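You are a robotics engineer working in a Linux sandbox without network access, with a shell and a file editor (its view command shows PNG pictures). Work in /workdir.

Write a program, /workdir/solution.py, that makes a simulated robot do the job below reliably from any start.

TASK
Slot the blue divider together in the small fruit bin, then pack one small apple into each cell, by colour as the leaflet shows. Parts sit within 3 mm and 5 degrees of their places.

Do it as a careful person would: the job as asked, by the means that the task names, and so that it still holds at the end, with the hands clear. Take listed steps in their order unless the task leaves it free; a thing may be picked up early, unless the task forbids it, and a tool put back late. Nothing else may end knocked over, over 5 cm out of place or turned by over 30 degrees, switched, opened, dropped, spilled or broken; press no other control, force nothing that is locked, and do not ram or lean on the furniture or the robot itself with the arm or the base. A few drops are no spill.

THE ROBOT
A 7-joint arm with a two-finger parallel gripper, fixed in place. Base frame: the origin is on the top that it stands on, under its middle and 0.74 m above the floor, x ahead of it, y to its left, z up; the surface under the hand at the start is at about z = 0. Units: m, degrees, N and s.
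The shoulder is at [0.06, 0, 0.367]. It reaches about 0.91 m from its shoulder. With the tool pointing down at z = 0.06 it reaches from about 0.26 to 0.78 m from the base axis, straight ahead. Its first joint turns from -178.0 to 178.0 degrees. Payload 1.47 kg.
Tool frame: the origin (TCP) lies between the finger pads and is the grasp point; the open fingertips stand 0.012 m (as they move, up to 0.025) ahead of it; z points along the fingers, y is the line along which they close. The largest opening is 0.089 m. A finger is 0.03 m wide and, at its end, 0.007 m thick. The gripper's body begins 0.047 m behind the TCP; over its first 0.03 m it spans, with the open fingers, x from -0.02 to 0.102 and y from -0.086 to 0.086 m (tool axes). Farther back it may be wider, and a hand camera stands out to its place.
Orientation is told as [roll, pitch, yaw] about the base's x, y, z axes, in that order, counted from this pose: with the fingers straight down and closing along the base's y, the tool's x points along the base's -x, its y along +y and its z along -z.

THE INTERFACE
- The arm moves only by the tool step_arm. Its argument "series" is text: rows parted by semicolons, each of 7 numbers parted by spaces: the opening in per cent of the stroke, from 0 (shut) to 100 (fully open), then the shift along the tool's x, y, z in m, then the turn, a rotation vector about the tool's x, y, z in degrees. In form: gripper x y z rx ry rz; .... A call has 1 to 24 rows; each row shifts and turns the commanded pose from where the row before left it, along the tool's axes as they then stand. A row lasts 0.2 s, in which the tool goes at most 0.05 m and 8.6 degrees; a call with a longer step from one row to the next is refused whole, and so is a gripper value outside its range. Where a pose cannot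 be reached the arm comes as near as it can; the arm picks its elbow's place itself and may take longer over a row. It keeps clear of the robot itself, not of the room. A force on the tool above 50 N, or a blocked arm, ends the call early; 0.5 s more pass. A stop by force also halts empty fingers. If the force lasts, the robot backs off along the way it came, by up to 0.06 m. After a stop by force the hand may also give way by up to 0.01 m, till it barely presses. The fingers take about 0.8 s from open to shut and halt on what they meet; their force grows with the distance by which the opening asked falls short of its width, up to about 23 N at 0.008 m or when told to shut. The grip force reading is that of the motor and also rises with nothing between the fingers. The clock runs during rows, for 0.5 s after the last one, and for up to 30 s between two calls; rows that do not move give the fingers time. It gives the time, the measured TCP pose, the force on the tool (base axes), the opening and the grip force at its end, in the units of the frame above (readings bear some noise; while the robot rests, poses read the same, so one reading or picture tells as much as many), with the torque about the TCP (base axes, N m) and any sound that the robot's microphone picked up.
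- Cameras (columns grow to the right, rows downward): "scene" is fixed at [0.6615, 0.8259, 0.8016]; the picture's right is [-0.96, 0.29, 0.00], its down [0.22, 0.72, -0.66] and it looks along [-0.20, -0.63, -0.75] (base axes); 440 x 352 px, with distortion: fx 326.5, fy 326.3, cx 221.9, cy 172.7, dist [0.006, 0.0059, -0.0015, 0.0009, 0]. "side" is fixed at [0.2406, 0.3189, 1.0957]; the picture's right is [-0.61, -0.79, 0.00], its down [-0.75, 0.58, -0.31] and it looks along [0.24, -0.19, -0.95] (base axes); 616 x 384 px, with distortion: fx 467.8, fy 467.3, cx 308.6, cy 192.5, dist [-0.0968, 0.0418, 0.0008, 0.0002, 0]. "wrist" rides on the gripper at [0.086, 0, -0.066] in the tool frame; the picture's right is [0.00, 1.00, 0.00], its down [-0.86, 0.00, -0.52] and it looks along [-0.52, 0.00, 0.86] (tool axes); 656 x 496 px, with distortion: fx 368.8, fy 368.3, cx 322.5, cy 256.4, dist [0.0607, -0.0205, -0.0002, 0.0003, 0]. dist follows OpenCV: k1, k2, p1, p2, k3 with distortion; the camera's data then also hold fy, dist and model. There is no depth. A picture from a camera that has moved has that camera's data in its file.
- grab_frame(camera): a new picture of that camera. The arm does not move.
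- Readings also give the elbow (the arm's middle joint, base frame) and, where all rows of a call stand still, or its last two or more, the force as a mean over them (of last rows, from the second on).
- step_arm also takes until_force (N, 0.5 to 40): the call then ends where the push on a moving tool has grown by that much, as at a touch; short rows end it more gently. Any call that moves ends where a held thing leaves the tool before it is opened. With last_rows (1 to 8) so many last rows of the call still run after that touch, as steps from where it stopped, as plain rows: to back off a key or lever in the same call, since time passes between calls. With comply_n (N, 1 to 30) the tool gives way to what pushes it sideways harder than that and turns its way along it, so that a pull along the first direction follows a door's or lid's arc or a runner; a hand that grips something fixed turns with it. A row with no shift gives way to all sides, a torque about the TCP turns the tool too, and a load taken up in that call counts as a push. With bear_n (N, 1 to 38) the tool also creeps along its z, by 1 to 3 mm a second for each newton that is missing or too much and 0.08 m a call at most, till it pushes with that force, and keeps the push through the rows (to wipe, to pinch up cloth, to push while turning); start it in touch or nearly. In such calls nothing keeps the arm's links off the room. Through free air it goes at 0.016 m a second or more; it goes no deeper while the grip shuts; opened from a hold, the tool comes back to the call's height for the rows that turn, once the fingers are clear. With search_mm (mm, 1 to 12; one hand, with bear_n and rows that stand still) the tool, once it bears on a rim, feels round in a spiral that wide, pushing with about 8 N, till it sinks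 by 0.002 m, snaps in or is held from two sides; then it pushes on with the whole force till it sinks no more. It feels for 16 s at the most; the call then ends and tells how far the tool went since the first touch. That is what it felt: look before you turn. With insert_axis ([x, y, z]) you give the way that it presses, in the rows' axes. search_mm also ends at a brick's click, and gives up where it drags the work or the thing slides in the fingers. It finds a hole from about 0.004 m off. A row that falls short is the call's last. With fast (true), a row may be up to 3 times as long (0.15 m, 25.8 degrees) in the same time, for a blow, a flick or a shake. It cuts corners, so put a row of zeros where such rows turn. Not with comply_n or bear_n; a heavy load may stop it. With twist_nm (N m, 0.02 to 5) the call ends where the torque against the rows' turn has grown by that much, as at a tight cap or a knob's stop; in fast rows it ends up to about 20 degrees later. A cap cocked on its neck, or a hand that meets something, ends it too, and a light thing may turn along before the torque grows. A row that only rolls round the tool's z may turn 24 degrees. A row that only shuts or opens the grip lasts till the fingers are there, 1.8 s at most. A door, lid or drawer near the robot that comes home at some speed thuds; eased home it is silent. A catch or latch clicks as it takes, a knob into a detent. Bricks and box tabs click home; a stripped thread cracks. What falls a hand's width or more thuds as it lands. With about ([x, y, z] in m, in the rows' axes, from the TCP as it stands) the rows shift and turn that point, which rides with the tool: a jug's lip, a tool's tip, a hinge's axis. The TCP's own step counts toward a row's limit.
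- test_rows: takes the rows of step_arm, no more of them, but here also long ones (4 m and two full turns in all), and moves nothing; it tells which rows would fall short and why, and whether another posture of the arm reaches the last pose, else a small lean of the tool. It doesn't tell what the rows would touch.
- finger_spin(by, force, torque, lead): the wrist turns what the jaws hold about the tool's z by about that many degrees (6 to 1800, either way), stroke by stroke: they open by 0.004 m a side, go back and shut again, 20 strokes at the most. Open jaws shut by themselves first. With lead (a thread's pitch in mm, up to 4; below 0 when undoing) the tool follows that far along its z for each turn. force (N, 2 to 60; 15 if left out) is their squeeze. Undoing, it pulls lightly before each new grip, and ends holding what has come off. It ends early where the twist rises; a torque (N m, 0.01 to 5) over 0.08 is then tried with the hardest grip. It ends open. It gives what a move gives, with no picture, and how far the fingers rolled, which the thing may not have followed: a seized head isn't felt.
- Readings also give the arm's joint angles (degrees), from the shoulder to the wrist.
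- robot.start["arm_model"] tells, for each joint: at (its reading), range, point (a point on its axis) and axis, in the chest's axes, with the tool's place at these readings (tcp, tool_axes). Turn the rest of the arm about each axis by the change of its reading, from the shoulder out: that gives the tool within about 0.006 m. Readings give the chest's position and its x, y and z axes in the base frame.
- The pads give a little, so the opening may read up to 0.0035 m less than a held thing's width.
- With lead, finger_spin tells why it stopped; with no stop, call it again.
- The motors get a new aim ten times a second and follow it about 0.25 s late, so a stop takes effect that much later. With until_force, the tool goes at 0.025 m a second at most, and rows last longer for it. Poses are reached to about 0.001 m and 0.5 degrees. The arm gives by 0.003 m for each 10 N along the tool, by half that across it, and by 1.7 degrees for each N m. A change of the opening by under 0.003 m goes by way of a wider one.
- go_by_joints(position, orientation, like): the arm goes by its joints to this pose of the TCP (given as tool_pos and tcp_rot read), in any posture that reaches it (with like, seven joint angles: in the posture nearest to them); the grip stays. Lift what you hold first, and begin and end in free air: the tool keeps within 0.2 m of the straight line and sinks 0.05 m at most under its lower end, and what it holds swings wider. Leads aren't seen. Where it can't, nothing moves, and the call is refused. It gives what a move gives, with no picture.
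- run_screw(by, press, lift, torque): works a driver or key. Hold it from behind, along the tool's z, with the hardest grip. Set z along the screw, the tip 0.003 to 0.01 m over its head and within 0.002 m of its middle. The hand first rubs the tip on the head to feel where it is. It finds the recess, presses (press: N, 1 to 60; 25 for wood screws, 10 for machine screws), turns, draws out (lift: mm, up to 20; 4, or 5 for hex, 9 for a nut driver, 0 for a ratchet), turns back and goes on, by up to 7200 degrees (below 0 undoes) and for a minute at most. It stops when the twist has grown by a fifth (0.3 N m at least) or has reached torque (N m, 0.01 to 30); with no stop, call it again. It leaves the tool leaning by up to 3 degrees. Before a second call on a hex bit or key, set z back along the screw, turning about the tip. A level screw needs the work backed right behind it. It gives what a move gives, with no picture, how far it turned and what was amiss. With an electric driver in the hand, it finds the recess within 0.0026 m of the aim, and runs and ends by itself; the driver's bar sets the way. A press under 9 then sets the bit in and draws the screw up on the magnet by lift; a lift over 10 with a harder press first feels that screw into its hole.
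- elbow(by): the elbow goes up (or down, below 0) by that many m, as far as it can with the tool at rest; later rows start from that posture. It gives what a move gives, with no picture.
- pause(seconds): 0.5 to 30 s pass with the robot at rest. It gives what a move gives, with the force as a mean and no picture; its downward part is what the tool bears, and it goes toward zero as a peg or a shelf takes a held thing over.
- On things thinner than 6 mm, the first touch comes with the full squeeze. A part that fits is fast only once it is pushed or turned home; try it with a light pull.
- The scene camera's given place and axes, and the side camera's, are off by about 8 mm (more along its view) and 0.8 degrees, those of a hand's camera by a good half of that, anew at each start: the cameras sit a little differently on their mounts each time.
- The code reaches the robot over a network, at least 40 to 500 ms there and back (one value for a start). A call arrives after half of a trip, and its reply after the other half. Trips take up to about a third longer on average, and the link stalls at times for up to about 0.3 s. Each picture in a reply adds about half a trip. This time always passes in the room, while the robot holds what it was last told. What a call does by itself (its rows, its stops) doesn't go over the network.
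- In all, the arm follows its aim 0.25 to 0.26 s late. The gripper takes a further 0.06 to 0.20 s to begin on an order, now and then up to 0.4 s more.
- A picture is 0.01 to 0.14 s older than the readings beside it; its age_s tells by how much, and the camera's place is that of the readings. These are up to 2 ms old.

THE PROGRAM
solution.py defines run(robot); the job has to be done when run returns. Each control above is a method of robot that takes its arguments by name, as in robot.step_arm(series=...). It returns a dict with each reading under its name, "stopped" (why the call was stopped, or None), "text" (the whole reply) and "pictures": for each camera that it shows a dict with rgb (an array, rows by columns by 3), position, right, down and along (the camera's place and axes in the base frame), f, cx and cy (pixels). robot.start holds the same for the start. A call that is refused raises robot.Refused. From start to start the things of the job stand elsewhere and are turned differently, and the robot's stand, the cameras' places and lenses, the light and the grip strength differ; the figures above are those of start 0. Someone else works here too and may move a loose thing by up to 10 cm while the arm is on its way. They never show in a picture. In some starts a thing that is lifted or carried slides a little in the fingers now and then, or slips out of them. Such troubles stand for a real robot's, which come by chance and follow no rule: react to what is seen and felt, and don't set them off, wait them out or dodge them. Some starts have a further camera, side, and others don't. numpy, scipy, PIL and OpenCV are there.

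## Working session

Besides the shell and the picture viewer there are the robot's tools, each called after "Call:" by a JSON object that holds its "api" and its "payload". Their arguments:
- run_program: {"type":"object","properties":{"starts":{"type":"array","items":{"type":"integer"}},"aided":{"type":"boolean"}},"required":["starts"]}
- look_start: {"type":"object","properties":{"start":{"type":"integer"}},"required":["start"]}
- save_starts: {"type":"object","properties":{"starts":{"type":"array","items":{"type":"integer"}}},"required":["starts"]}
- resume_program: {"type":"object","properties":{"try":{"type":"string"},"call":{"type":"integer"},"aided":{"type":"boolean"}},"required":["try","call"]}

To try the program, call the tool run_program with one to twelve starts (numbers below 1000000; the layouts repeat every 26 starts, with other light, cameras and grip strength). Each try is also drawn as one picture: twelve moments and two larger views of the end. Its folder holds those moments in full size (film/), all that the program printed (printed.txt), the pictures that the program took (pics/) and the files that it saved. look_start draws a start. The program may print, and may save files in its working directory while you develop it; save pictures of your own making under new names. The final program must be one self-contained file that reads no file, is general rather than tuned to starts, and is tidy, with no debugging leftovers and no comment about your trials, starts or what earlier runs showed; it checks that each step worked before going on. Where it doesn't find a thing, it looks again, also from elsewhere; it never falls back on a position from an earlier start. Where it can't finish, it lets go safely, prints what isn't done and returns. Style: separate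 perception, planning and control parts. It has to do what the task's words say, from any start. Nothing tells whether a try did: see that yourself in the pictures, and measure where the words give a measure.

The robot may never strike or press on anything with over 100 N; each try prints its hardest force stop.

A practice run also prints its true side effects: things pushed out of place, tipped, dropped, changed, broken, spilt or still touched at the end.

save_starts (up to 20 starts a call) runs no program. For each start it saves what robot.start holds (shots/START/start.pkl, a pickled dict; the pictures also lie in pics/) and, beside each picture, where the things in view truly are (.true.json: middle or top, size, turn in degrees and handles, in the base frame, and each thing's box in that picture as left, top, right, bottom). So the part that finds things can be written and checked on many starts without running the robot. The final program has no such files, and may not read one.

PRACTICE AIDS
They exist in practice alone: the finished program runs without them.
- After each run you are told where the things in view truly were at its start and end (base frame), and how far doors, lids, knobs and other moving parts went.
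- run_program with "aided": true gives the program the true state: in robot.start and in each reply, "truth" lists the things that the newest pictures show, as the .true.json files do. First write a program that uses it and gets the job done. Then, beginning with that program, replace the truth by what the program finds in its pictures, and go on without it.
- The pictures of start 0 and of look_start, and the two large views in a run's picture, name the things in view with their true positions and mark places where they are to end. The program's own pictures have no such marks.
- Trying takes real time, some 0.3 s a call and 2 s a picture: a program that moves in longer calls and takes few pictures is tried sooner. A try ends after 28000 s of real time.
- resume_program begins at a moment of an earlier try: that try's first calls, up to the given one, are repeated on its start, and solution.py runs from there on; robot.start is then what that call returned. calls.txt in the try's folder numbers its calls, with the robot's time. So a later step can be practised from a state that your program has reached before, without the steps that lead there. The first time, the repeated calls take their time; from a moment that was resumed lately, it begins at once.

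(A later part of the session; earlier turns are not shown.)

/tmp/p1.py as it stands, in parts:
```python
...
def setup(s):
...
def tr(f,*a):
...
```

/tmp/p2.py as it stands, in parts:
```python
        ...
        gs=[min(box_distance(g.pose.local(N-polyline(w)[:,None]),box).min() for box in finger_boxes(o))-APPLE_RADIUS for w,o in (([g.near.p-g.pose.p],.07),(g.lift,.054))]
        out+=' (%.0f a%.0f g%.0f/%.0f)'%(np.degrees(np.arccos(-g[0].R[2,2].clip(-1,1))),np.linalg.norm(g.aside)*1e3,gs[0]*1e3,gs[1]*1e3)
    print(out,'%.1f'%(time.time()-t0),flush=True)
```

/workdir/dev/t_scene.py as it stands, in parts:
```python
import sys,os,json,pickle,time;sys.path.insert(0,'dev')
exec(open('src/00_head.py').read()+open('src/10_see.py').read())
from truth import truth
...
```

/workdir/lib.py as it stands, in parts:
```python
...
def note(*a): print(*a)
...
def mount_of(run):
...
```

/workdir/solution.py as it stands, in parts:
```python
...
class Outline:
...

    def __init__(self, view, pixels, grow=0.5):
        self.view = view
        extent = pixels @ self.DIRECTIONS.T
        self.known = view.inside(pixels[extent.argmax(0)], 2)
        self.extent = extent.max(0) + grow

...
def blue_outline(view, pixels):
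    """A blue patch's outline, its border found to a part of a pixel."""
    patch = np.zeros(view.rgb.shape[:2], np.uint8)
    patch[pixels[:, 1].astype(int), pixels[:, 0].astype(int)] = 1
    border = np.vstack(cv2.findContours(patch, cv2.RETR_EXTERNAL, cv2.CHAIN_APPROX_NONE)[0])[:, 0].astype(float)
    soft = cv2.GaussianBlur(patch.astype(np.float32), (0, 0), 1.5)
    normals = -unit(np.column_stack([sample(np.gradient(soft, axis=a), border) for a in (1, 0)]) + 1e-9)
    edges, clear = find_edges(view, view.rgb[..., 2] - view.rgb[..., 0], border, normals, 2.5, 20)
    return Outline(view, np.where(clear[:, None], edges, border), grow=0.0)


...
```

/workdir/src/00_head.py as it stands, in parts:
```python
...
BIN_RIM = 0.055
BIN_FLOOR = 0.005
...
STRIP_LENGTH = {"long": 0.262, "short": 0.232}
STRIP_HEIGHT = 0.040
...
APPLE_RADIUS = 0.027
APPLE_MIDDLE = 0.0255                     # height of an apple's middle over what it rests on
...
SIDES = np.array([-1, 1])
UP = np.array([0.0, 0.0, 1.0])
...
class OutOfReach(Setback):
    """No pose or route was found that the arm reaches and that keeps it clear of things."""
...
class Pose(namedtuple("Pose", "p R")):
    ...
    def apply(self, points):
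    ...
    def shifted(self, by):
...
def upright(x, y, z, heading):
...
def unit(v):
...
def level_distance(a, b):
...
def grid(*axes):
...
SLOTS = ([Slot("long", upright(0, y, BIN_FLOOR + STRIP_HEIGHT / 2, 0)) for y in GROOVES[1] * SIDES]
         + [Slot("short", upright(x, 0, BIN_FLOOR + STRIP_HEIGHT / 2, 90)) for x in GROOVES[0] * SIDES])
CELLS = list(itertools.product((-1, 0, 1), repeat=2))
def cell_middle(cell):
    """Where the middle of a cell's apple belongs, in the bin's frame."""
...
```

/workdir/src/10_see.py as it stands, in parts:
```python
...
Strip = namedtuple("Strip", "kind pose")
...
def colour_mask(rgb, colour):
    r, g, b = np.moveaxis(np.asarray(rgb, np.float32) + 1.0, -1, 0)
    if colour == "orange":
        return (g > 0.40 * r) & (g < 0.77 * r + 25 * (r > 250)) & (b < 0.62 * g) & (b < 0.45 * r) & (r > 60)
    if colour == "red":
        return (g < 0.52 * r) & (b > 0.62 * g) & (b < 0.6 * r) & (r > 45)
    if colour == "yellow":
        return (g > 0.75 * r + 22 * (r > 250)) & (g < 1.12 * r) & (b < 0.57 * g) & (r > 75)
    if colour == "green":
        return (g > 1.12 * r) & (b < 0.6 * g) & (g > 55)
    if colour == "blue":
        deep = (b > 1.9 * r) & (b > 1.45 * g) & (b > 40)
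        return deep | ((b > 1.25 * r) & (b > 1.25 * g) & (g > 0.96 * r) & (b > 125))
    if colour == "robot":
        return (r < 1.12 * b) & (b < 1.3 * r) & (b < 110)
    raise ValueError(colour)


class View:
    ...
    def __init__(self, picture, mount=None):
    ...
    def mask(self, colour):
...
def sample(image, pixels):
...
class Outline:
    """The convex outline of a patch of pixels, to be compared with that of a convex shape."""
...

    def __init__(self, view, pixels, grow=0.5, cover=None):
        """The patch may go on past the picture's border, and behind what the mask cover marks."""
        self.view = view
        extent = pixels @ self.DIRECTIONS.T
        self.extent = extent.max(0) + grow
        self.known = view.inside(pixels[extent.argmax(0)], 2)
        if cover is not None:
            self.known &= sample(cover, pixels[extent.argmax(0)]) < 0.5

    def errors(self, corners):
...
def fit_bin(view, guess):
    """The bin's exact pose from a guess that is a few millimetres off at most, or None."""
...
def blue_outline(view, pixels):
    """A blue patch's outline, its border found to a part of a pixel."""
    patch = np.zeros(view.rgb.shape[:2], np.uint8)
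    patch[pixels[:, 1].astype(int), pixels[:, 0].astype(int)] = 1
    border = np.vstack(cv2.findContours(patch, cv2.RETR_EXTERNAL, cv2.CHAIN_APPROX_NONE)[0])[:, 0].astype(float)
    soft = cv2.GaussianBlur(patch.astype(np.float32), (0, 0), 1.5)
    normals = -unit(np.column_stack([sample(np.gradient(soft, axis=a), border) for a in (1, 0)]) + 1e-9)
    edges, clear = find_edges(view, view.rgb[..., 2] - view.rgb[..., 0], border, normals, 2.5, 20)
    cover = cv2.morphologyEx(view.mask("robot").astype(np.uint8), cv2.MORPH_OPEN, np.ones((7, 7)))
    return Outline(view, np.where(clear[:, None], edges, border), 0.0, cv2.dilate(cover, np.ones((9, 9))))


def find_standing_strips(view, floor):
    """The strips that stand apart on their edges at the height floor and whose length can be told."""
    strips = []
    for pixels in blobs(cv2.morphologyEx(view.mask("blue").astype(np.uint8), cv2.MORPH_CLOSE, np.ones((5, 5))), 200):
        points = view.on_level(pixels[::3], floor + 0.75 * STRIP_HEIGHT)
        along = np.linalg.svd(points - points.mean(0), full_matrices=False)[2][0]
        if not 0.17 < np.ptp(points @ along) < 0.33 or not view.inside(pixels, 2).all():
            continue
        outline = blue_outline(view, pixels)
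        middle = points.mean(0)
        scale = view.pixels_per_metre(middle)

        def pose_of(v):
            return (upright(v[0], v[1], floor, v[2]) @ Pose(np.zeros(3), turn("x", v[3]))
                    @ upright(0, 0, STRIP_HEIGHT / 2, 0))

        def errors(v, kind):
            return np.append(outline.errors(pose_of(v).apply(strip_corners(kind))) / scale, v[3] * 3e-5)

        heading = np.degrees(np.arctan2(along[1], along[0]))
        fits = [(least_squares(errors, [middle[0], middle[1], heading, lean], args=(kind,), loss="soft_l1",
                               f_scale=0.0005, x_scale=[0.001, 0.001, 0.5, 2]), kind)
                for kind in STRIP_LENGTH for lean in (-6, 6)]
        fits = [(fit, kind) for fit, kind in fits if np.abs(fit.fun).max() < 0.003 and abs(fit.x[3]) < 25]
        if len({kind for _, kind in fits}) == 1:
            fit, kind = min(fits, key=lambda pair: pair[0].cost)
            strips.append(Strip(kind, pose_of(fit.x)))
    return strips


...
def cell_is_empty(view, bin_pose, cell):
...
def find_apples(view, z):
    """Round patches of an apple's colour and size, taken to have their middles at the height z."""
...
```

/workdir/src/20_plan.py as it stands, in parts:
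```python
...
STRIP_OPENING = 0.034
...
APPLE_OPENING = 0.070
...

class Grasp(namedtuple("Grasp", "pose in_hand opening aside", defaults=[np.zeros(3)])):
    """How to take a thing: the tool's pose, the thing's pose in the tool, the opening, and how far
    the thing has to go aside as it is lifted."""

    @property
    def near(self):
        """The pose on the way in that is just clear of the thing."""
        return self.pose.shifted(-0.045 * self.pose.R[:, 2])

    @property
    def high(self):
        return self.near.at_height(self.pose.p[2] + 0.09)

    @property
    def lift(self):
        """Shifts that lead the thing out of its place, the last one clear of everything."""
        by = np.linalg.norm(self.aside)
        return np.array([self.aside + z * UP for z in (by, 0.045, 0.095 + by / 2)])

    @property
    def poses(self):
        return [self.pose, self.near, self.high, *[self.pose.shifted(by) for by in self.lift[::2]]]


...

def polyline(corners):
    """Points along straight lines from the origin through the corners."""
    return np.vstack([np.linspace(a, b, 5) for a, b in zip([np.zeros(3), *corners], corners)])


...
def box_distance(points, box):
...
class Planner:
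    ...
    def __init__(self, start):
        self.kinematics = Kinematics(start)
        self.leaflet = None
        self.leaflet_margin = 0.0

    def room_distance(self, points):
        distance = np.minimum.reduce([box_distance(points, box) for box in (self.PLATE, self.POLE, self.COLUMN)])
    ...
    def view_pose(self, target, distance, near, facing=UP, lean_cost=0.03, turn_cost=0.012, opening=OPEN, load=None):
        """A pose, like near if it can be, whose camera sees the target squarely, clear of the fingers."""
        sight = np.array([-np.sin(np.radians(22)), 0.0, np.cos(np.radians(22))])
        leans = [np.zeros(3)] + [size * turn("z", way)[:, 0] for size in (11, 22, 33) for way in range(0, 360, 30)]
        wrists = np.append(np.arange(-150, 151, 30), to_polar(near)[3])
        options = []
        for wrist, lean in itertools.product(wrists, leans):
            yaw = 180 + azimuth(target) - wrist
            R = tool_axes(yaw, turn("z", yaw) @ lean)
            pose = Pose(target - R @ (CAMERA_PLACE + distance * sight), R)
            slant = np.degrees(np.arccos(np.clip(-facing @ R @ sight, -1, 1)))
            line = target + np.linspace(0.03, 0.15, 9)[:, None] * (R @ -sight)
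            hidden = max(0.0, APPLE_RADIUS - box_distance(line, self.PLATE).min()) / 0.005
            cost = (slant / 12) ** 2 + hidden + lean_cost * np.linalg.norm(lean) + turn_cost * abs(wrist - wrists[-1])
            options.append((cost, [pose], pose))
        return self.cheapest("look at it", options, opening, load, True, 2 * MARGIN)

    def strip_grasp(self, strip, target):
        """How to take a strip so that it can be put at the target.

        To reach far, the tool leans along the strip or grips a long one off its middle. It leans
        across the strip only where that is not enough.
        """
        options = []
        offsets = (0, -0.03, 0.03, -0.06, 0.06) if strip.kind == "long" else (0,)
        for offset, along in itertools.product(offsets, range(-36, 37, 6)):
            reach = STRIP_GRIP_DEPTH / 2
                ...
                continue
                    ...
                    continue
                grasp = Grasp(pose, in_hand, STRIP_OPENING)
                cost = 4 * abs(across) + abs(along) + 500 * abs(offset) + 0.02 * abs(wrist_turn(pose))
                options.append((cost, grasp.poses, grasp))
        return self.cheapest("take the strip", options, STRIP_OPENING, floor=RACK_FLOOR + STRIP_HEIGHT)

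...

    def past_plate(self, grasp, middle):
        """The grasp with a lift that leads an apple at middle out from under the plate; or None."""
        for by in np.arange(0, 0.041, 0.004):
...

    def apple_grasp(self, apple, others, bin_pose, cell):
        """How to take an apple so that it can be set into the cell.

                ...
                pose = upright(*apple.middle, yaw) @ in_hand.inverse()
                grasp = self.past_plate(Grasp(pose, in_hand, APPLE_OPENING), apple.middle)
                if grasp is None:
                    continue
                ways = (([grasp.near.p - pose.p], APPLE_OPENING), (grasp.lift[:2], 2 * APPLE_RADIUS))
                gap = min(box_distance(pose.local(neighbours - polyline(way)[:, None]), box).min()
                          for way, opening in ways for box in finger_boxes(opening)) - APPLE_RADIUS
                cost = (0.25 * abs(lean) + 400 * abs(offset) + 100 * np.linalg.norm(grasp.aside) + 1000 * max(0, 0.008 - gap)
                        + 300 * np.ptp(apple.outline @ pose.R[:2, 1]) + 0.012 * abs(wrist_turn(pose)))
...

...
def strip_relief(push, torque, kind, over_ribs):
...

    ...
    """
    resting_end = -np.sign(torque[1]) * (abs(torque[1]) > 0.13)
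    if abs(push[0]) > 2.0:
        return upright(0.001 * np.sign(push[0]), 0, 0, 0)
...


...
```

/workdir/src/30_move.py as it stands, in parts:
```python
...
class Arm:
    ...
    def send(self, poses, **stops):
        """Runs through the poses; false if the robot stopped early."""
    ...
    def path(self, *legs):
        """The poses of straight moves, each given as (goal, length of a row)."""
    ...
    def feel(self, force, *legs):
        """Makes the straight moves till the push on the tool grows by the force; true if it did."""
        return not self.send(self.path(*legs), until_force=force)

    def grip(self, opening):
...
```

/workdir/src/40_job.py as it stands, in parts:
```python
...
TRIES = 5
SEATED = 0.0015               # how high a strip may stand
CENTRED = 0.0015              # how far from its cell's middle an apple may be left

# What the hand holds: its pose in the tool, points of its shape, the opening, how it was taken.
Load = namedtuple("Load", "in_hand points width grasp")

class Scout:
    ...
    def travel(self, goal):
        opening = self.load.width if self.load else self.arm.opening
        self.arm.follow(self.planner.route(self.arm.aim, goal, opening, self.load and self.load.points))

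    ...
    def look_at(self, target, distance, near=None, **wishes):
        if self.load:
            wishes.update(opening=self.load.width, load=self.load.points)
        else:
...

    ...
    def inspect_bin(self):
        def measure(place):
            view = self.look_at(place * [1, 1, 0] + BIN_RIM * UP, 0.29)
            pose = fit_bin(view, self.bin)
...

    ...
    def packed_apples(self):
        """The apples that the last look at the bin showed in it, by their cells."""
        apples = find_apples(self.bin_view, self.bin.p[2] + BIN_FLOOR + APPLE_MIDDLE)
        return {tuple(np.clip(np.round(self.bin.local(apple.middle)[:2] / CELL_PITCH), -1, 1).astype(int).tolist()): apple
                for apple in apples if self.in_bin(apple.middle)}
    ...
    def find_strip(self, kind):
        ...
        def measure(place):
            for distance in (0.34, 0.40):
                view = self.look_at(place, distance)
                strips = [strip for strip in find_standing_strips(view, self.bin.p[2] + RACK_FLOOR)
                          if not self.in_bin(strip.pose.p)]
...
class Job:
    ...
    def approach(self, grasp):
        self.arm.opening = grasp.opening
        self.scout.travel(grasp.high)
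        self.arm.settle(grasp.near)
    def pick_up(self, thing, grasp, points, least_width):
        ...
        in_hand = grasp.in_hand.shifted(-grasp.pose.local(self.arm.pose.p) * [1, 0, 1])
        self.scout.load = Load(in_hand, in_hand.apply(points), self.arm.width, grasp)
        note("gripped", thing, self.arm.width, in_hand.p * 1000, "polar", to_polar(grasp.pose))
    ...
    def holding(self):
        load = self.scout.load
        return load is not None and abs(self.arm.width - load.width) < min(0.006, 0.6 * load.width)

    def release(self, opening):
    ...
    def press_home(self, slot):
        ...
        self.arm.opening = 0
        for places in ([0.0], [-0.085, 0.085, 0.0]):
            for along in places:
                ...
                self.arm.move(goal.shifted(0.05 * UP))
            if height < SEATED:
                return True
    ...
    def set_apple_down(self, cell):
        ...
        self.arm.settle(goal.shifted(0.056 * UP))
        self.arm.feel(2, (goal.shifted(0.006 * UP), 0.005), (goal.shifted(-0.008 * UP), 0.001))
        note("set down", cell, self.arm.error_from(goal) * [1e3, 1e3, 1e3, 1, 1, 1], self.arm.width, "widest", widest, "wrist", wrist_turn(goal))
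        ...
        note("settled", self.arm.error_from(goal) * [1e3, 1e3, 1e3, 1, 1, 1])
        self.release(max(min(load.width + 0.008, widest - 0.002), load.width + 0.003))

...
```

View /tmp/m.png

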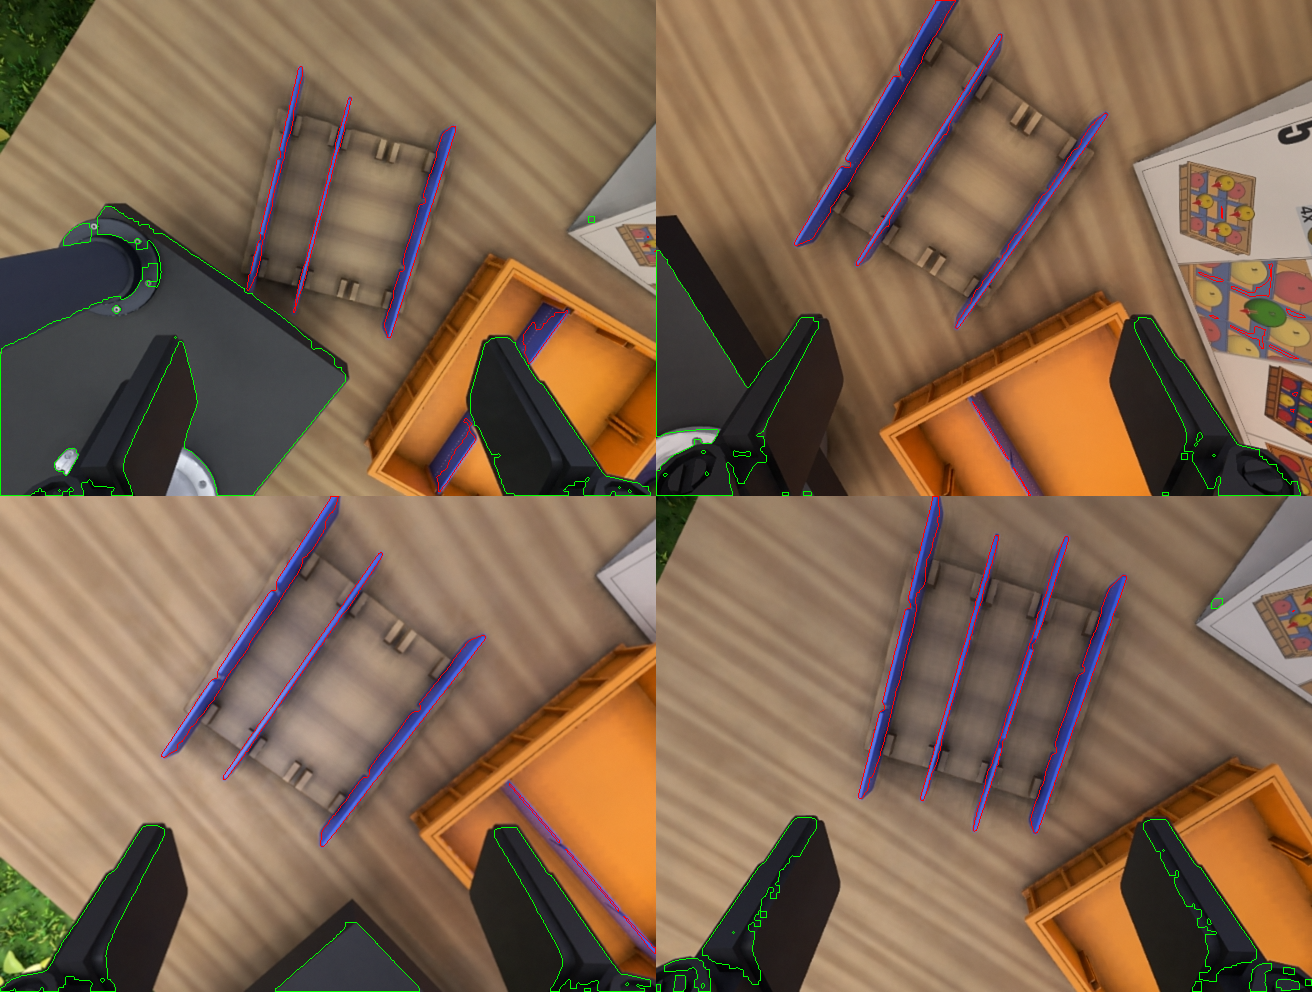

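```bash
cd /workdir && python3 - <<'EOF'
p='src/10_see.py'; s=open(p).read()
s=s.replace('''    if colour == "robot":
        return (r < 1.12 * b) & (b < 1.3 * r) & (b < 110)
''','')
s=s.replace('''    def __init__(self, view, pixels, grow=0.5, cover=None):
        """The patch may go on past the picture's border, and behind what the mask cover marks."""
''','''    def __init__(self, view, pixels, grow=0.5):
''').replace('''        if cover is not None:
            self.known &= sample(cover, pixels[extent.argmax(0)]) < 0.5
''','')
s=s.replace('''    cover = cv2.morphologyEx(view.mask("robot").astype(np.uint8), cv2.MORPH_OPEN, np.ones((7, 7)))
    return Outline(view, np.where(clear[:, None], edges, border), 0.0, cv2.dilate(cover, np.ones((9, 9))))
''','''    return Outline(view, np.where(clear[:, None], edges, border), grow=0.0)
''')
s=s.replace('''        fits = [(fit, kind) for fit, kind in fits if np.abs(fit.fun).max() < 0.003 and abs(fit.x[3]) < 25]
        if len({kind for _, kind in fits}) == 1:
            fit, kind = min(fits, key=lambda pair: pair[0].cost)
''','''        fit, kind = min(fits, key=lambda pair: pair[0].cost)
        if np.abs(fit.fun).max() < 0.003 and abs(fit.x[3]) < 25:
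''').replace(" and whose length can be told","")
open(p,'w').write(s)

p='src/20_plan.py'; s=open(p).read()
s=s.replace('''class Grasp(namedtuple("Grasp", "pose in_hand opening aside", defaults=[np.zeros(3)])):
    """How to take a thing: the tool's pose, the thing's pose in the tool, the opening, and how far
    the thing has to go aside as it is lifted."""
''','''class Grasp(namedtuple("Grasp", "pose in_hand opening bend", defaults=[np.zeros(3)])):
    """How to take a thing: the tool's pose, the thing's pose in the tool, the opening, and the
    shift that the thing needs before it can go straight up."""
''')
s=s.replace('''        """Shifts that lead the thing out of its place, the last one clear of everything."""
        by = np.linalg.norm(self.aside)
        return np.array([self.aside + z * UP for z in (by, 0.045, 0.095 + by / 2)])
''','''        return way_up(self.bend)
''')
s=s.replace('''def polyline(corners):''','''def way_up(bend):
    """Shifts that lead a thing out of its place, the last one clear of everything."""
    return np.array([bend, [*bend[:2], 0.045], [*bend[:2], 0.095 + bend[2] / 2]])


def polyline(corners):''')
a=s.index("    def past_plate(self"); b=s.index("    def apple_grasp(")
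s=s[:a]+s[b:]
s=s.replace('''    def strip_grasp(self, strip, target):''','''    def past_plate(self, points, margin, bends):
        """The first of the bends with which a thing's way up keeps its points off the plate; or None."""
        return next((bend for bend in bends
                     if box_distance(points + polyline(way_up(bend))[:, None], self.PLATE).min() > margin), None)

    def retry_cost(self, pose):
        """What speaks against a grasp that is like some that were tried before."""
        return 3 * sum(level_distance(pose.p, other.p) < 0.02 and np.trace(pose.R.T @ other.R) > 2.92 for other in self.tried)

    def strip_grasp(self, strip, target):''')
s=s.replace('''        self.leaflet_margin = 0.0
''','''        self.leaflet_margin = 0.0
        self.tried = []
''')
s=s.replace('''        options = []
        offsets = (0, -0.03''','''        edge = strip.pose.apply(grid(STRIP_LENGTH[strip.kind] * np.linspace(-0.5, 0.5, 30), [0], [STRIP_HEIGHT / 2]))
        slides = [by * side * strip.pose.R[:, 0] + min(by, 0.005) * UP for by in np.arange(0, 0.13, 0.005) for side in SIDES]
        bend = self.past_plate(edge, 0.006, slides)
        if bend is None:
            raise OutOfReach("the strip is under the plate")
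        options = []
        offsets = (0, -0.03''')
s=s.replace("grasp = Grasp(pose, in_hand, STRIP_OPENING)","grasp = Grasp(pose, in_hand, STRIP_OPENING, bend)")
s=s.replace("options.append((cost, grasp.poses, grasp))","options.append((cost + self.retry_cost(pose), grasp.poses, grasp))")
s=s.replace('''                grasp = self.past_plate(Grasp(pose, in_hand, APPLE_OPENING), apple.middle)
                if grasp is None:
                    continue
''','''                back = unit(1e-6 - pose.R[:, 2] * [1, 1, 0])
                bend = self.past_plate(apple.middle, APPLE_RADIUS + 0.003, np.arange(0, 0.041, 0.004)[:, None] * (back + UP))
                if bend is None:
                    continue
                grasp = Grasp(pose, in_hand, APPLE_OPENING, bend)
''').replace("100 * np.linalg.norm(grasp.aside)","100 * bend[2]")
s=s.replace('''    resting_end = -np.sign(torque[1]) * (abs(torque[1]) > 0.13)
    if abs(push[0]) > 2.0:''','''    resting_end = -np.sign(torque[1]) * (abs(torque[1]) > 0.15)
    if abs(push[0]) > 2.6:''')
open(p,'w').write(s)

p='src/30_move.py'; s=open(p).read()
s=s.replace('''        """Makes the straight moves till the push on the tool grows by the force; true if it did."""
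        return not self.send(self.path(*legs), until_force=force)
''','''        """Makes the straight moves till something pushes back with the force; true if it did.

        A touch counts once it is felt twice at the same place.
        """
        poses, touch = self.path(*legs), None
        while not self.send(poses, until_force=force):
            if touch is not None and np.linalg.norm(self.pose.p - touch) < 0.002:
                return True
            touch = self.pose.p
            passed = np.argmin([np.linalg.norm(pose.p - touch) for pose in poses])
            poses = poses[min(passed + 1, len(poses) - 1):]
        return False
''')
open(p,'w').write(s)

p='src/40_job.py'; s=open(p).read()
s=s.replace('''        apples = find_apples(self.bin_view, self.bin.p[2] + BIN_FLOOR + APPLE_MIDDLE)
        return {''','''        packed = self.apples_by_cell(self.bin_view)
        for cell in CELLS:
            if cell not in packed and not cell_is_empty(self.bin_view, self.bin, cell):
                note("closer look at", cell)
                packed = {**self.apples_by_cell(self.look_at(self.bin.apply(cell_middle(cell)), 0.22)), **packed}
        return packed

    def apples_by_cell(self, view):
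        apples = find_apples(view, self.bin.p[2] + BIN_FLOOR + APPLE_MIDDLE)
        return {''')
s=s.replace('''"""The apples that the last look at the bin showed in it, by their cells."""''','''"""The apples in the bin by their cells: from the last look at it, and closer ones where in doubt."""''')
s=s.replace("place * [1, 1, 0] + BIN_RIM * UP, 0.29)","place * [1, 1, 0] + BIN_RIM * UP, 0.31)")
s=s.replace('''            for distance in (0.34, 0.40):
                view = self.look_at(place, distance)
''','''            for distance, slant in ((0.36, 0), (0.42, 0), (0.36, 1)):
                view = self.look_at(place, distance, facing=unit(UP + slant * unit(place * [1, 1, 0])))
''')
s=s.replace('''# What the hand holds: its pose in the tool, points of its shape, the opening, how it was taken.
Load = namedtuple("Load", "in_hand points width grasp")''','''# What the hand holds: its pose in the tool, points of its shape, the least opening that it leaves
# and how it was taken.
Load = namedtuple("Load", "in_hand points least_width grasp")''')
s=s.replace("opening = self.load.width if self.load else self.arm.opening","opening = round(self.arm.width, 3) if self.load else self.arm.opening")
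s=s.replace("wishes.update(opening=self.load.width,","wishes.update(opening=self.arm.width,")
s=s.replace("Load(in_hand, in_hand.apply(points), self.arm.width, grasp)","Load(in_hand, in_hand.apply(points), least_width, grasp)")
s=s.replace('''        load = self.scout.load
        return load is not None and abs(self.arm.width - load.width) < min(0.006, 0.6 * load.width)
''','''        return self.scout.load is not None and self.arm.width > self.scout.load.least_width
''')
s=s.replace("max(min(load.width + 0.008, widest - 0.002), load.width + 0.003)","max(min(self.arm.width + 0.008, widest - 0.002), self.arm.width + 0.003)")
s=s.replace('''        self.arm.opening = grasp.opening
        self.scout.travel(grasp.high)''','''        self.planner.tried.append(grasp.pose)
        self.arm.opening = grasp.opening
        self.scout.travel(grasp.high)''')
s=s.replace('''        for places in ([0.0], [-0.085, 0.085, 0.0]):''','''        for places, allowed in (([0.0], 0.0015), ([-0.085, 0.085, 0.0], 0.003)):''').replace("if height < SEATED:","if height < allowed:").replace("SEATED = 0.0015               # how high a strip may stand\n","")
s=s.replace("self.arm.feel(2, (goal.shifted(0.006 * UP), 0.005)","self.arm.feel(2.5, (goal.shifted(0.006 * UP), 0.005)")
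open(p,'w').write(s)
EOF
sed -i 's/np.linalg.norm(g.aside)/g.bend[2]/' /tmp/p2.py; ./mk.sh; python3 /tmp/p2.py "[4]"; cat > /tmp/p4.py <<'EOF'
import sys; sys.path.insert(0,'/workdir'); sys.path.insert(0,'/tmp')
from p1 import *
for s in range(26):
    P,bp,T=setup(s); out=''
    S=sorted([t for t in T if 'divider' in t['name']],key=lambda t:(t['name'][0],np.hypot(t['centre'][0]-.06,t['centre'][1])))
    if min(np.hypot(*t['centre'][:2]) for t in S)>0.45: continue
    for t,slot in zip(S,SLOTS):
        sp=upright(*t['centre'],t['yaw']); g=tr(P.strip_grasp,Strip(slot.kind,sp),bp@slot.pose)
        out+=' NONE' if g is None else ' %s'%(g.bend*1000).round()
    print(s,out)
EOF
python3 /tmp/p4.py
cat > /tmp/b4.py <<'EOF'
import sys; sys.path.insert(0,'/workdir')
from lib import *
import re,os
for d in sorted(glob.glob('/workdir/runs/020_start*')):
    run=os.path.basename(d); L=[l for l in open(d+'/log.txt') if '] packed ' in l]; n=0;miss=0
    for l in L[::2]:
        c=int(l[1:].split()[0]); v=view(run,c); b=fit_bin(v,mount_of(run)[0])
        if b is None: continue
        have=[tuple(map(int,x)) for x in re.findall(r'\((-?\d), (-?\d)\)',l)]
        for cell in CELLS:
            e=cell_is_empty(v,b,cell); n+=(cell not in have and not e); miss+=(cell in have and e)
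    print(run[9:],len(L[::2]),'doubt',n,'wrongly empty',miss)
EOF
python3 /tmp/b4.py
```

```text
 4 (15 a24 g7/1) (5 a0 g10/15) (0 a0 g10/15) (5 a0 g10/15) (0 a0 g13/18) (0 a0 g15/18) (0 a0 g10/15) (0 a0 g8/13) (5 a0 g11/16) 7.0
2  [0. 0. 0.] [0. 0. 0.] [0. 0. 0.] [0. 0. 0.]
5  [0. 0. 0.] [7. 7. 5.] [0. 0. 0.] [0. 0. 0.]
6  [ 5. -1.  5.] [0. 0. 0.] [ 5. -1.  5.] [0. 0. 0.]
7  [18. 36.  5.] [0. 0. 0.] [25. 49.  5.] [0. 0. 0.]
9  [0. 0. 0.] [44. 41.  5.] [0. 0. 0.] [0. 0. 0.]
11  [ 4. 60.  5.] [ 4. 55.  5.] [ 3. 50.  5.] [ 3. 40.  5.]
12  [0. 0. 0.] [0. 0. 0.] [0. 0. 0.] [0. 0. 0.]
17  [0. 0. 0.] [0. 0. 0.] [0. 0. 0.] [0. 0. 0.]
18  [ 1. 10.  5.] [0. 0. 0.] [0. 0. 0.] [0. 0. 0.]
22  [ 9. 59.  5.] [ 6. 40.  5.] [ 9. 54.  5.] [ 5. 35.  5.]
23  [0. 0. 0.] [0. 0. 0.] [0. 0. 0.] [0. 0. 0.]
25  [-18.  41.   5.] [0. 0. 0.] [-4.  9.  5.] [0. 0. 0.]
52001 7 doubt 0 wrongly empty 0
52002 8 doubt 0 wrongly empty 0
52004 8 doubt 0 wrongly empty 0
52005 6 doubt 0 wrongly empty 0
52010 8 doubt 0 wrongly empty 0
52013 0 doubt 0 wrongly empty 0
52015 0 doubt 0 wrongly empty 0
52016 7 doubt 0 wrongly empty 0
52020 5 doubt 1 wrongly empty 0
52021 10 doubt 0 wrongly empty 0
52023 9 doubt 0 wrongly empty 0
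52025 0 doubt 0 wrongly empty 0
```

```bash
cd /workdir && wc -l src/*.py solution.py && cat mk.sh && cat src/00_head.py
```

```text
   160 src/00_head.py
   515 src/10_see.py
   458 src/20_plan.py
   113 src/30_move.py
   500 src/40_job.py
    50 src/90_dev.py
  1796 solution.py
  3592 total
#!/bin/bash
cd /workdir; cat src/[0-8]*.py src/90_dev.py > solution.py; python3 -m py_compile solution.py
"""Slot the divider together in the fruit bin and pack the apples as the leaflet shows.

The parts of this file: shapes of the things, perception, planning, control, the job.
Units are metres, degrees and newtons; places are in the base frame unless told otherwise.
"""
import functools
import itertools
from collections import namedtuple

import cv2
import numpy as np
from scipy.ndimage import map_coordinates
from scipy.optimize import least_squares, minimize
from scipy.spatial.transform import Rotation

# ======================================================================================
# Shapes of the things
# ======================================================================================

# The bin's frame: origin under its middle, x along its long sides.
BIN_OUTER = np.array([0.1438, 0.1288])    # half sizes of the rim
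BIN_INNER = np.array([0.1322, 0.1172])
BIN_RIM = 0.055
BIN_FLOOR = 0.005
GROOVES = np.array([0.044, 0.039])        # their distances from the middle
CELL_PITCH = np.array([0.0884, 0.0784])

# A strip's frame: origin in its middle, x along it, z up.
STRIP_LENGTH = {"long": 0.262, "short": 0.232}
STRIP_HEIGHT = 0.040
STRIP_THICKNESS = 0.003
STRIP_CHAMFER = (0.003, 0.005)
RACK_FLOOR = 0.010

APPLE_RADIUS = 0.027
APPLE_MIDDLE = 0.0255                     # height of an apple's middle over what it rests on
APPLE_BULGE = 0.0045                      # it is widest this far above its middle
TRAY_FLOOR = 0.004
APPLE_COLOURS = ("red", "yellow", "green")

# The leaflet's frame: origin in the middle of its foot, x to the reader's right, y away from
# the reader. Places on its sheet are (to the right, up the sheet).
LEAFLET_WIDTH, LEAFLET_SHEET, LEAFLET_DEPTH, LEAFLET_LEAN = 0.420, 0.308, 0.199, 30.7
SKETCHES = [(x, 0.196) for x in (-0.1505, -0.05, 0.05, 0.1505)] + [(-0.1505, 0.065), (0.05, 0.077)]
SKETCH_SIDES = np.array([[0.032, -0.0112], [0.0135, 0.025]])     # half sides of a sketched bin
CLOSE_UP, CLOSE_UP_HALF = np.array([-0.05, 0.0645]), np.array([0.049, 0.049])
PLAN, PLAN_HALF = np.array([0.151, 0.071]), np.array([0.045, 0.040])   # the picture "from above"
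STEP_ICONS = ((0.187, 0.2635), (-0.115, 0.132), (-0.0145, 0.132))      # the apple steps' parts

LOW_THINGS = 0.060                        # all but the leaflet and the robot end below this

SIDES = np.array([-1, 1])
UP = np.array([0.0, 0.0, 1.0])
TOOL_DOWN = np.diag([-1.0, 1.0, -1.0])


class Setback(Exception):
    """A step did not work out; it may be tried again after a new look."""


class OutOfReach(Setback):
    """No pose or route was found that the arm reaches and that keeps it clear of things."""


class Unfinished(Exception):
    """A step that the job depends on could not be done."""


class Pose(namedtuple("Pose", "p R")):
    """A frame: its origin, and its axes as columns."""

    def apply(self, points):
        return np.asarray(points, float) @ self.R.T + self.p

    def local(self, points):
        return (np.asarray(points, float) - self.p) @ self.R

    def __matmul__(self, other):
        return Pose(self.apply(other.p), self.R @ other.R)

    def inverse(self):
        return Pose(-self.p @ self.R, self.R.T)

    def shifted(self, by):
        return Pose(self.p + by, self.R)

    def at_height(self, z):
        return self.shifted((z - self.p[2]) * UP)

    @property
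    def heading(self):
        return np.degrees(np.arctan2(self.R[1, 0], self.R[0, 0]))


def turn_by(vector):
    return cv2.Rodrigues(np.radians(np.asarray(vector, float)))[0]


def turn(axis, degrees):
    return turn_by(degrees * np.eye(3)["xyz".index(axis)])


def turn_between(a, b):
    """The rotation vector, in a's axes, that takes the axes a to b."""
    return Rotation.from_matrix(a.T @ b).as_rotvec(degrees=True)


def upright(x, y, z, heading):
    return Pose(np.array([x, y, z], float), turn("z", heading))


def unit(v):
    return v / np.linalg.norm(v, axis=-1, keepdims=True)


def wrap(degrees):
    return (degrees + 180.0) % 360.0 - 180.0


def level_distance(a, b):
    return float(np.linalg.norm((a - b)[:2]))


def turned_like(pose, other):
    """The pose, or the same turned half round, whichever heads more like the other."""
    return pose @ upright(0, 0, 0, 180 * (abs(wrap(pose.heading - other.heading)) > 90))


def grid(*axes):
    return np.array(list(itertools.product(*axes)), float)


def bin_corners():
    rim = grid(BIN_OUTER[0] * SIDES, BIN_OUTER[1] * SIDES, [BIN_RIM])
    return np.vstack([rim, rim * [0.98, 0.98, 0.0]])


def strip_corners(kind):
    x, z, (dx, dz) = STRIP_LENGTH[kind] / 2, STRIP_HEIGHT / 2, STRIP_CHAMFER
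    faces = [-STRIP_THICKNESS / 2, STRIP_THICKNESS / 2]
    return np.vstack([grid([-x, x], faces, [dz - z, z - dz]), grid([dx - x, x - dx], faces, [-z, z])])


def on_sheet(places):
    """Places on the leaflet's sheet as points in the leaflet's frame."""
    lean = np.radians(LEAFLET_LEAN)
    return np.asarray(places, float) @ np.array([[1, 0, 0], [0, np.sin(lean), np.cos(lean)]])


Slot = namedtuple("Slot", "kind pose")    # where a strip belongs, in the bin's frame
SLOTS = ([Slot("long", upright(0, y, BIN_FLOOR + STRIP_HEIGHT / 2, 0)) for y in GROOVES[1] * SIDES]
         + [Slot("short", upright(x, 0, BIN_FLOOR + STRIP_HEIGHT / 2, 90)) for x in GROOVES[0] * SIDES])
CELLS = list(itertools.product((-1, 0, 1), repeat=2))


def cell_middle(cell):
    """Where the middle of a cell's apple belongs, in the bin's frame."""
    return np.append(CELL_PITCH * cell, BIN_FLOOR + APPLE_MIDDLE)
```

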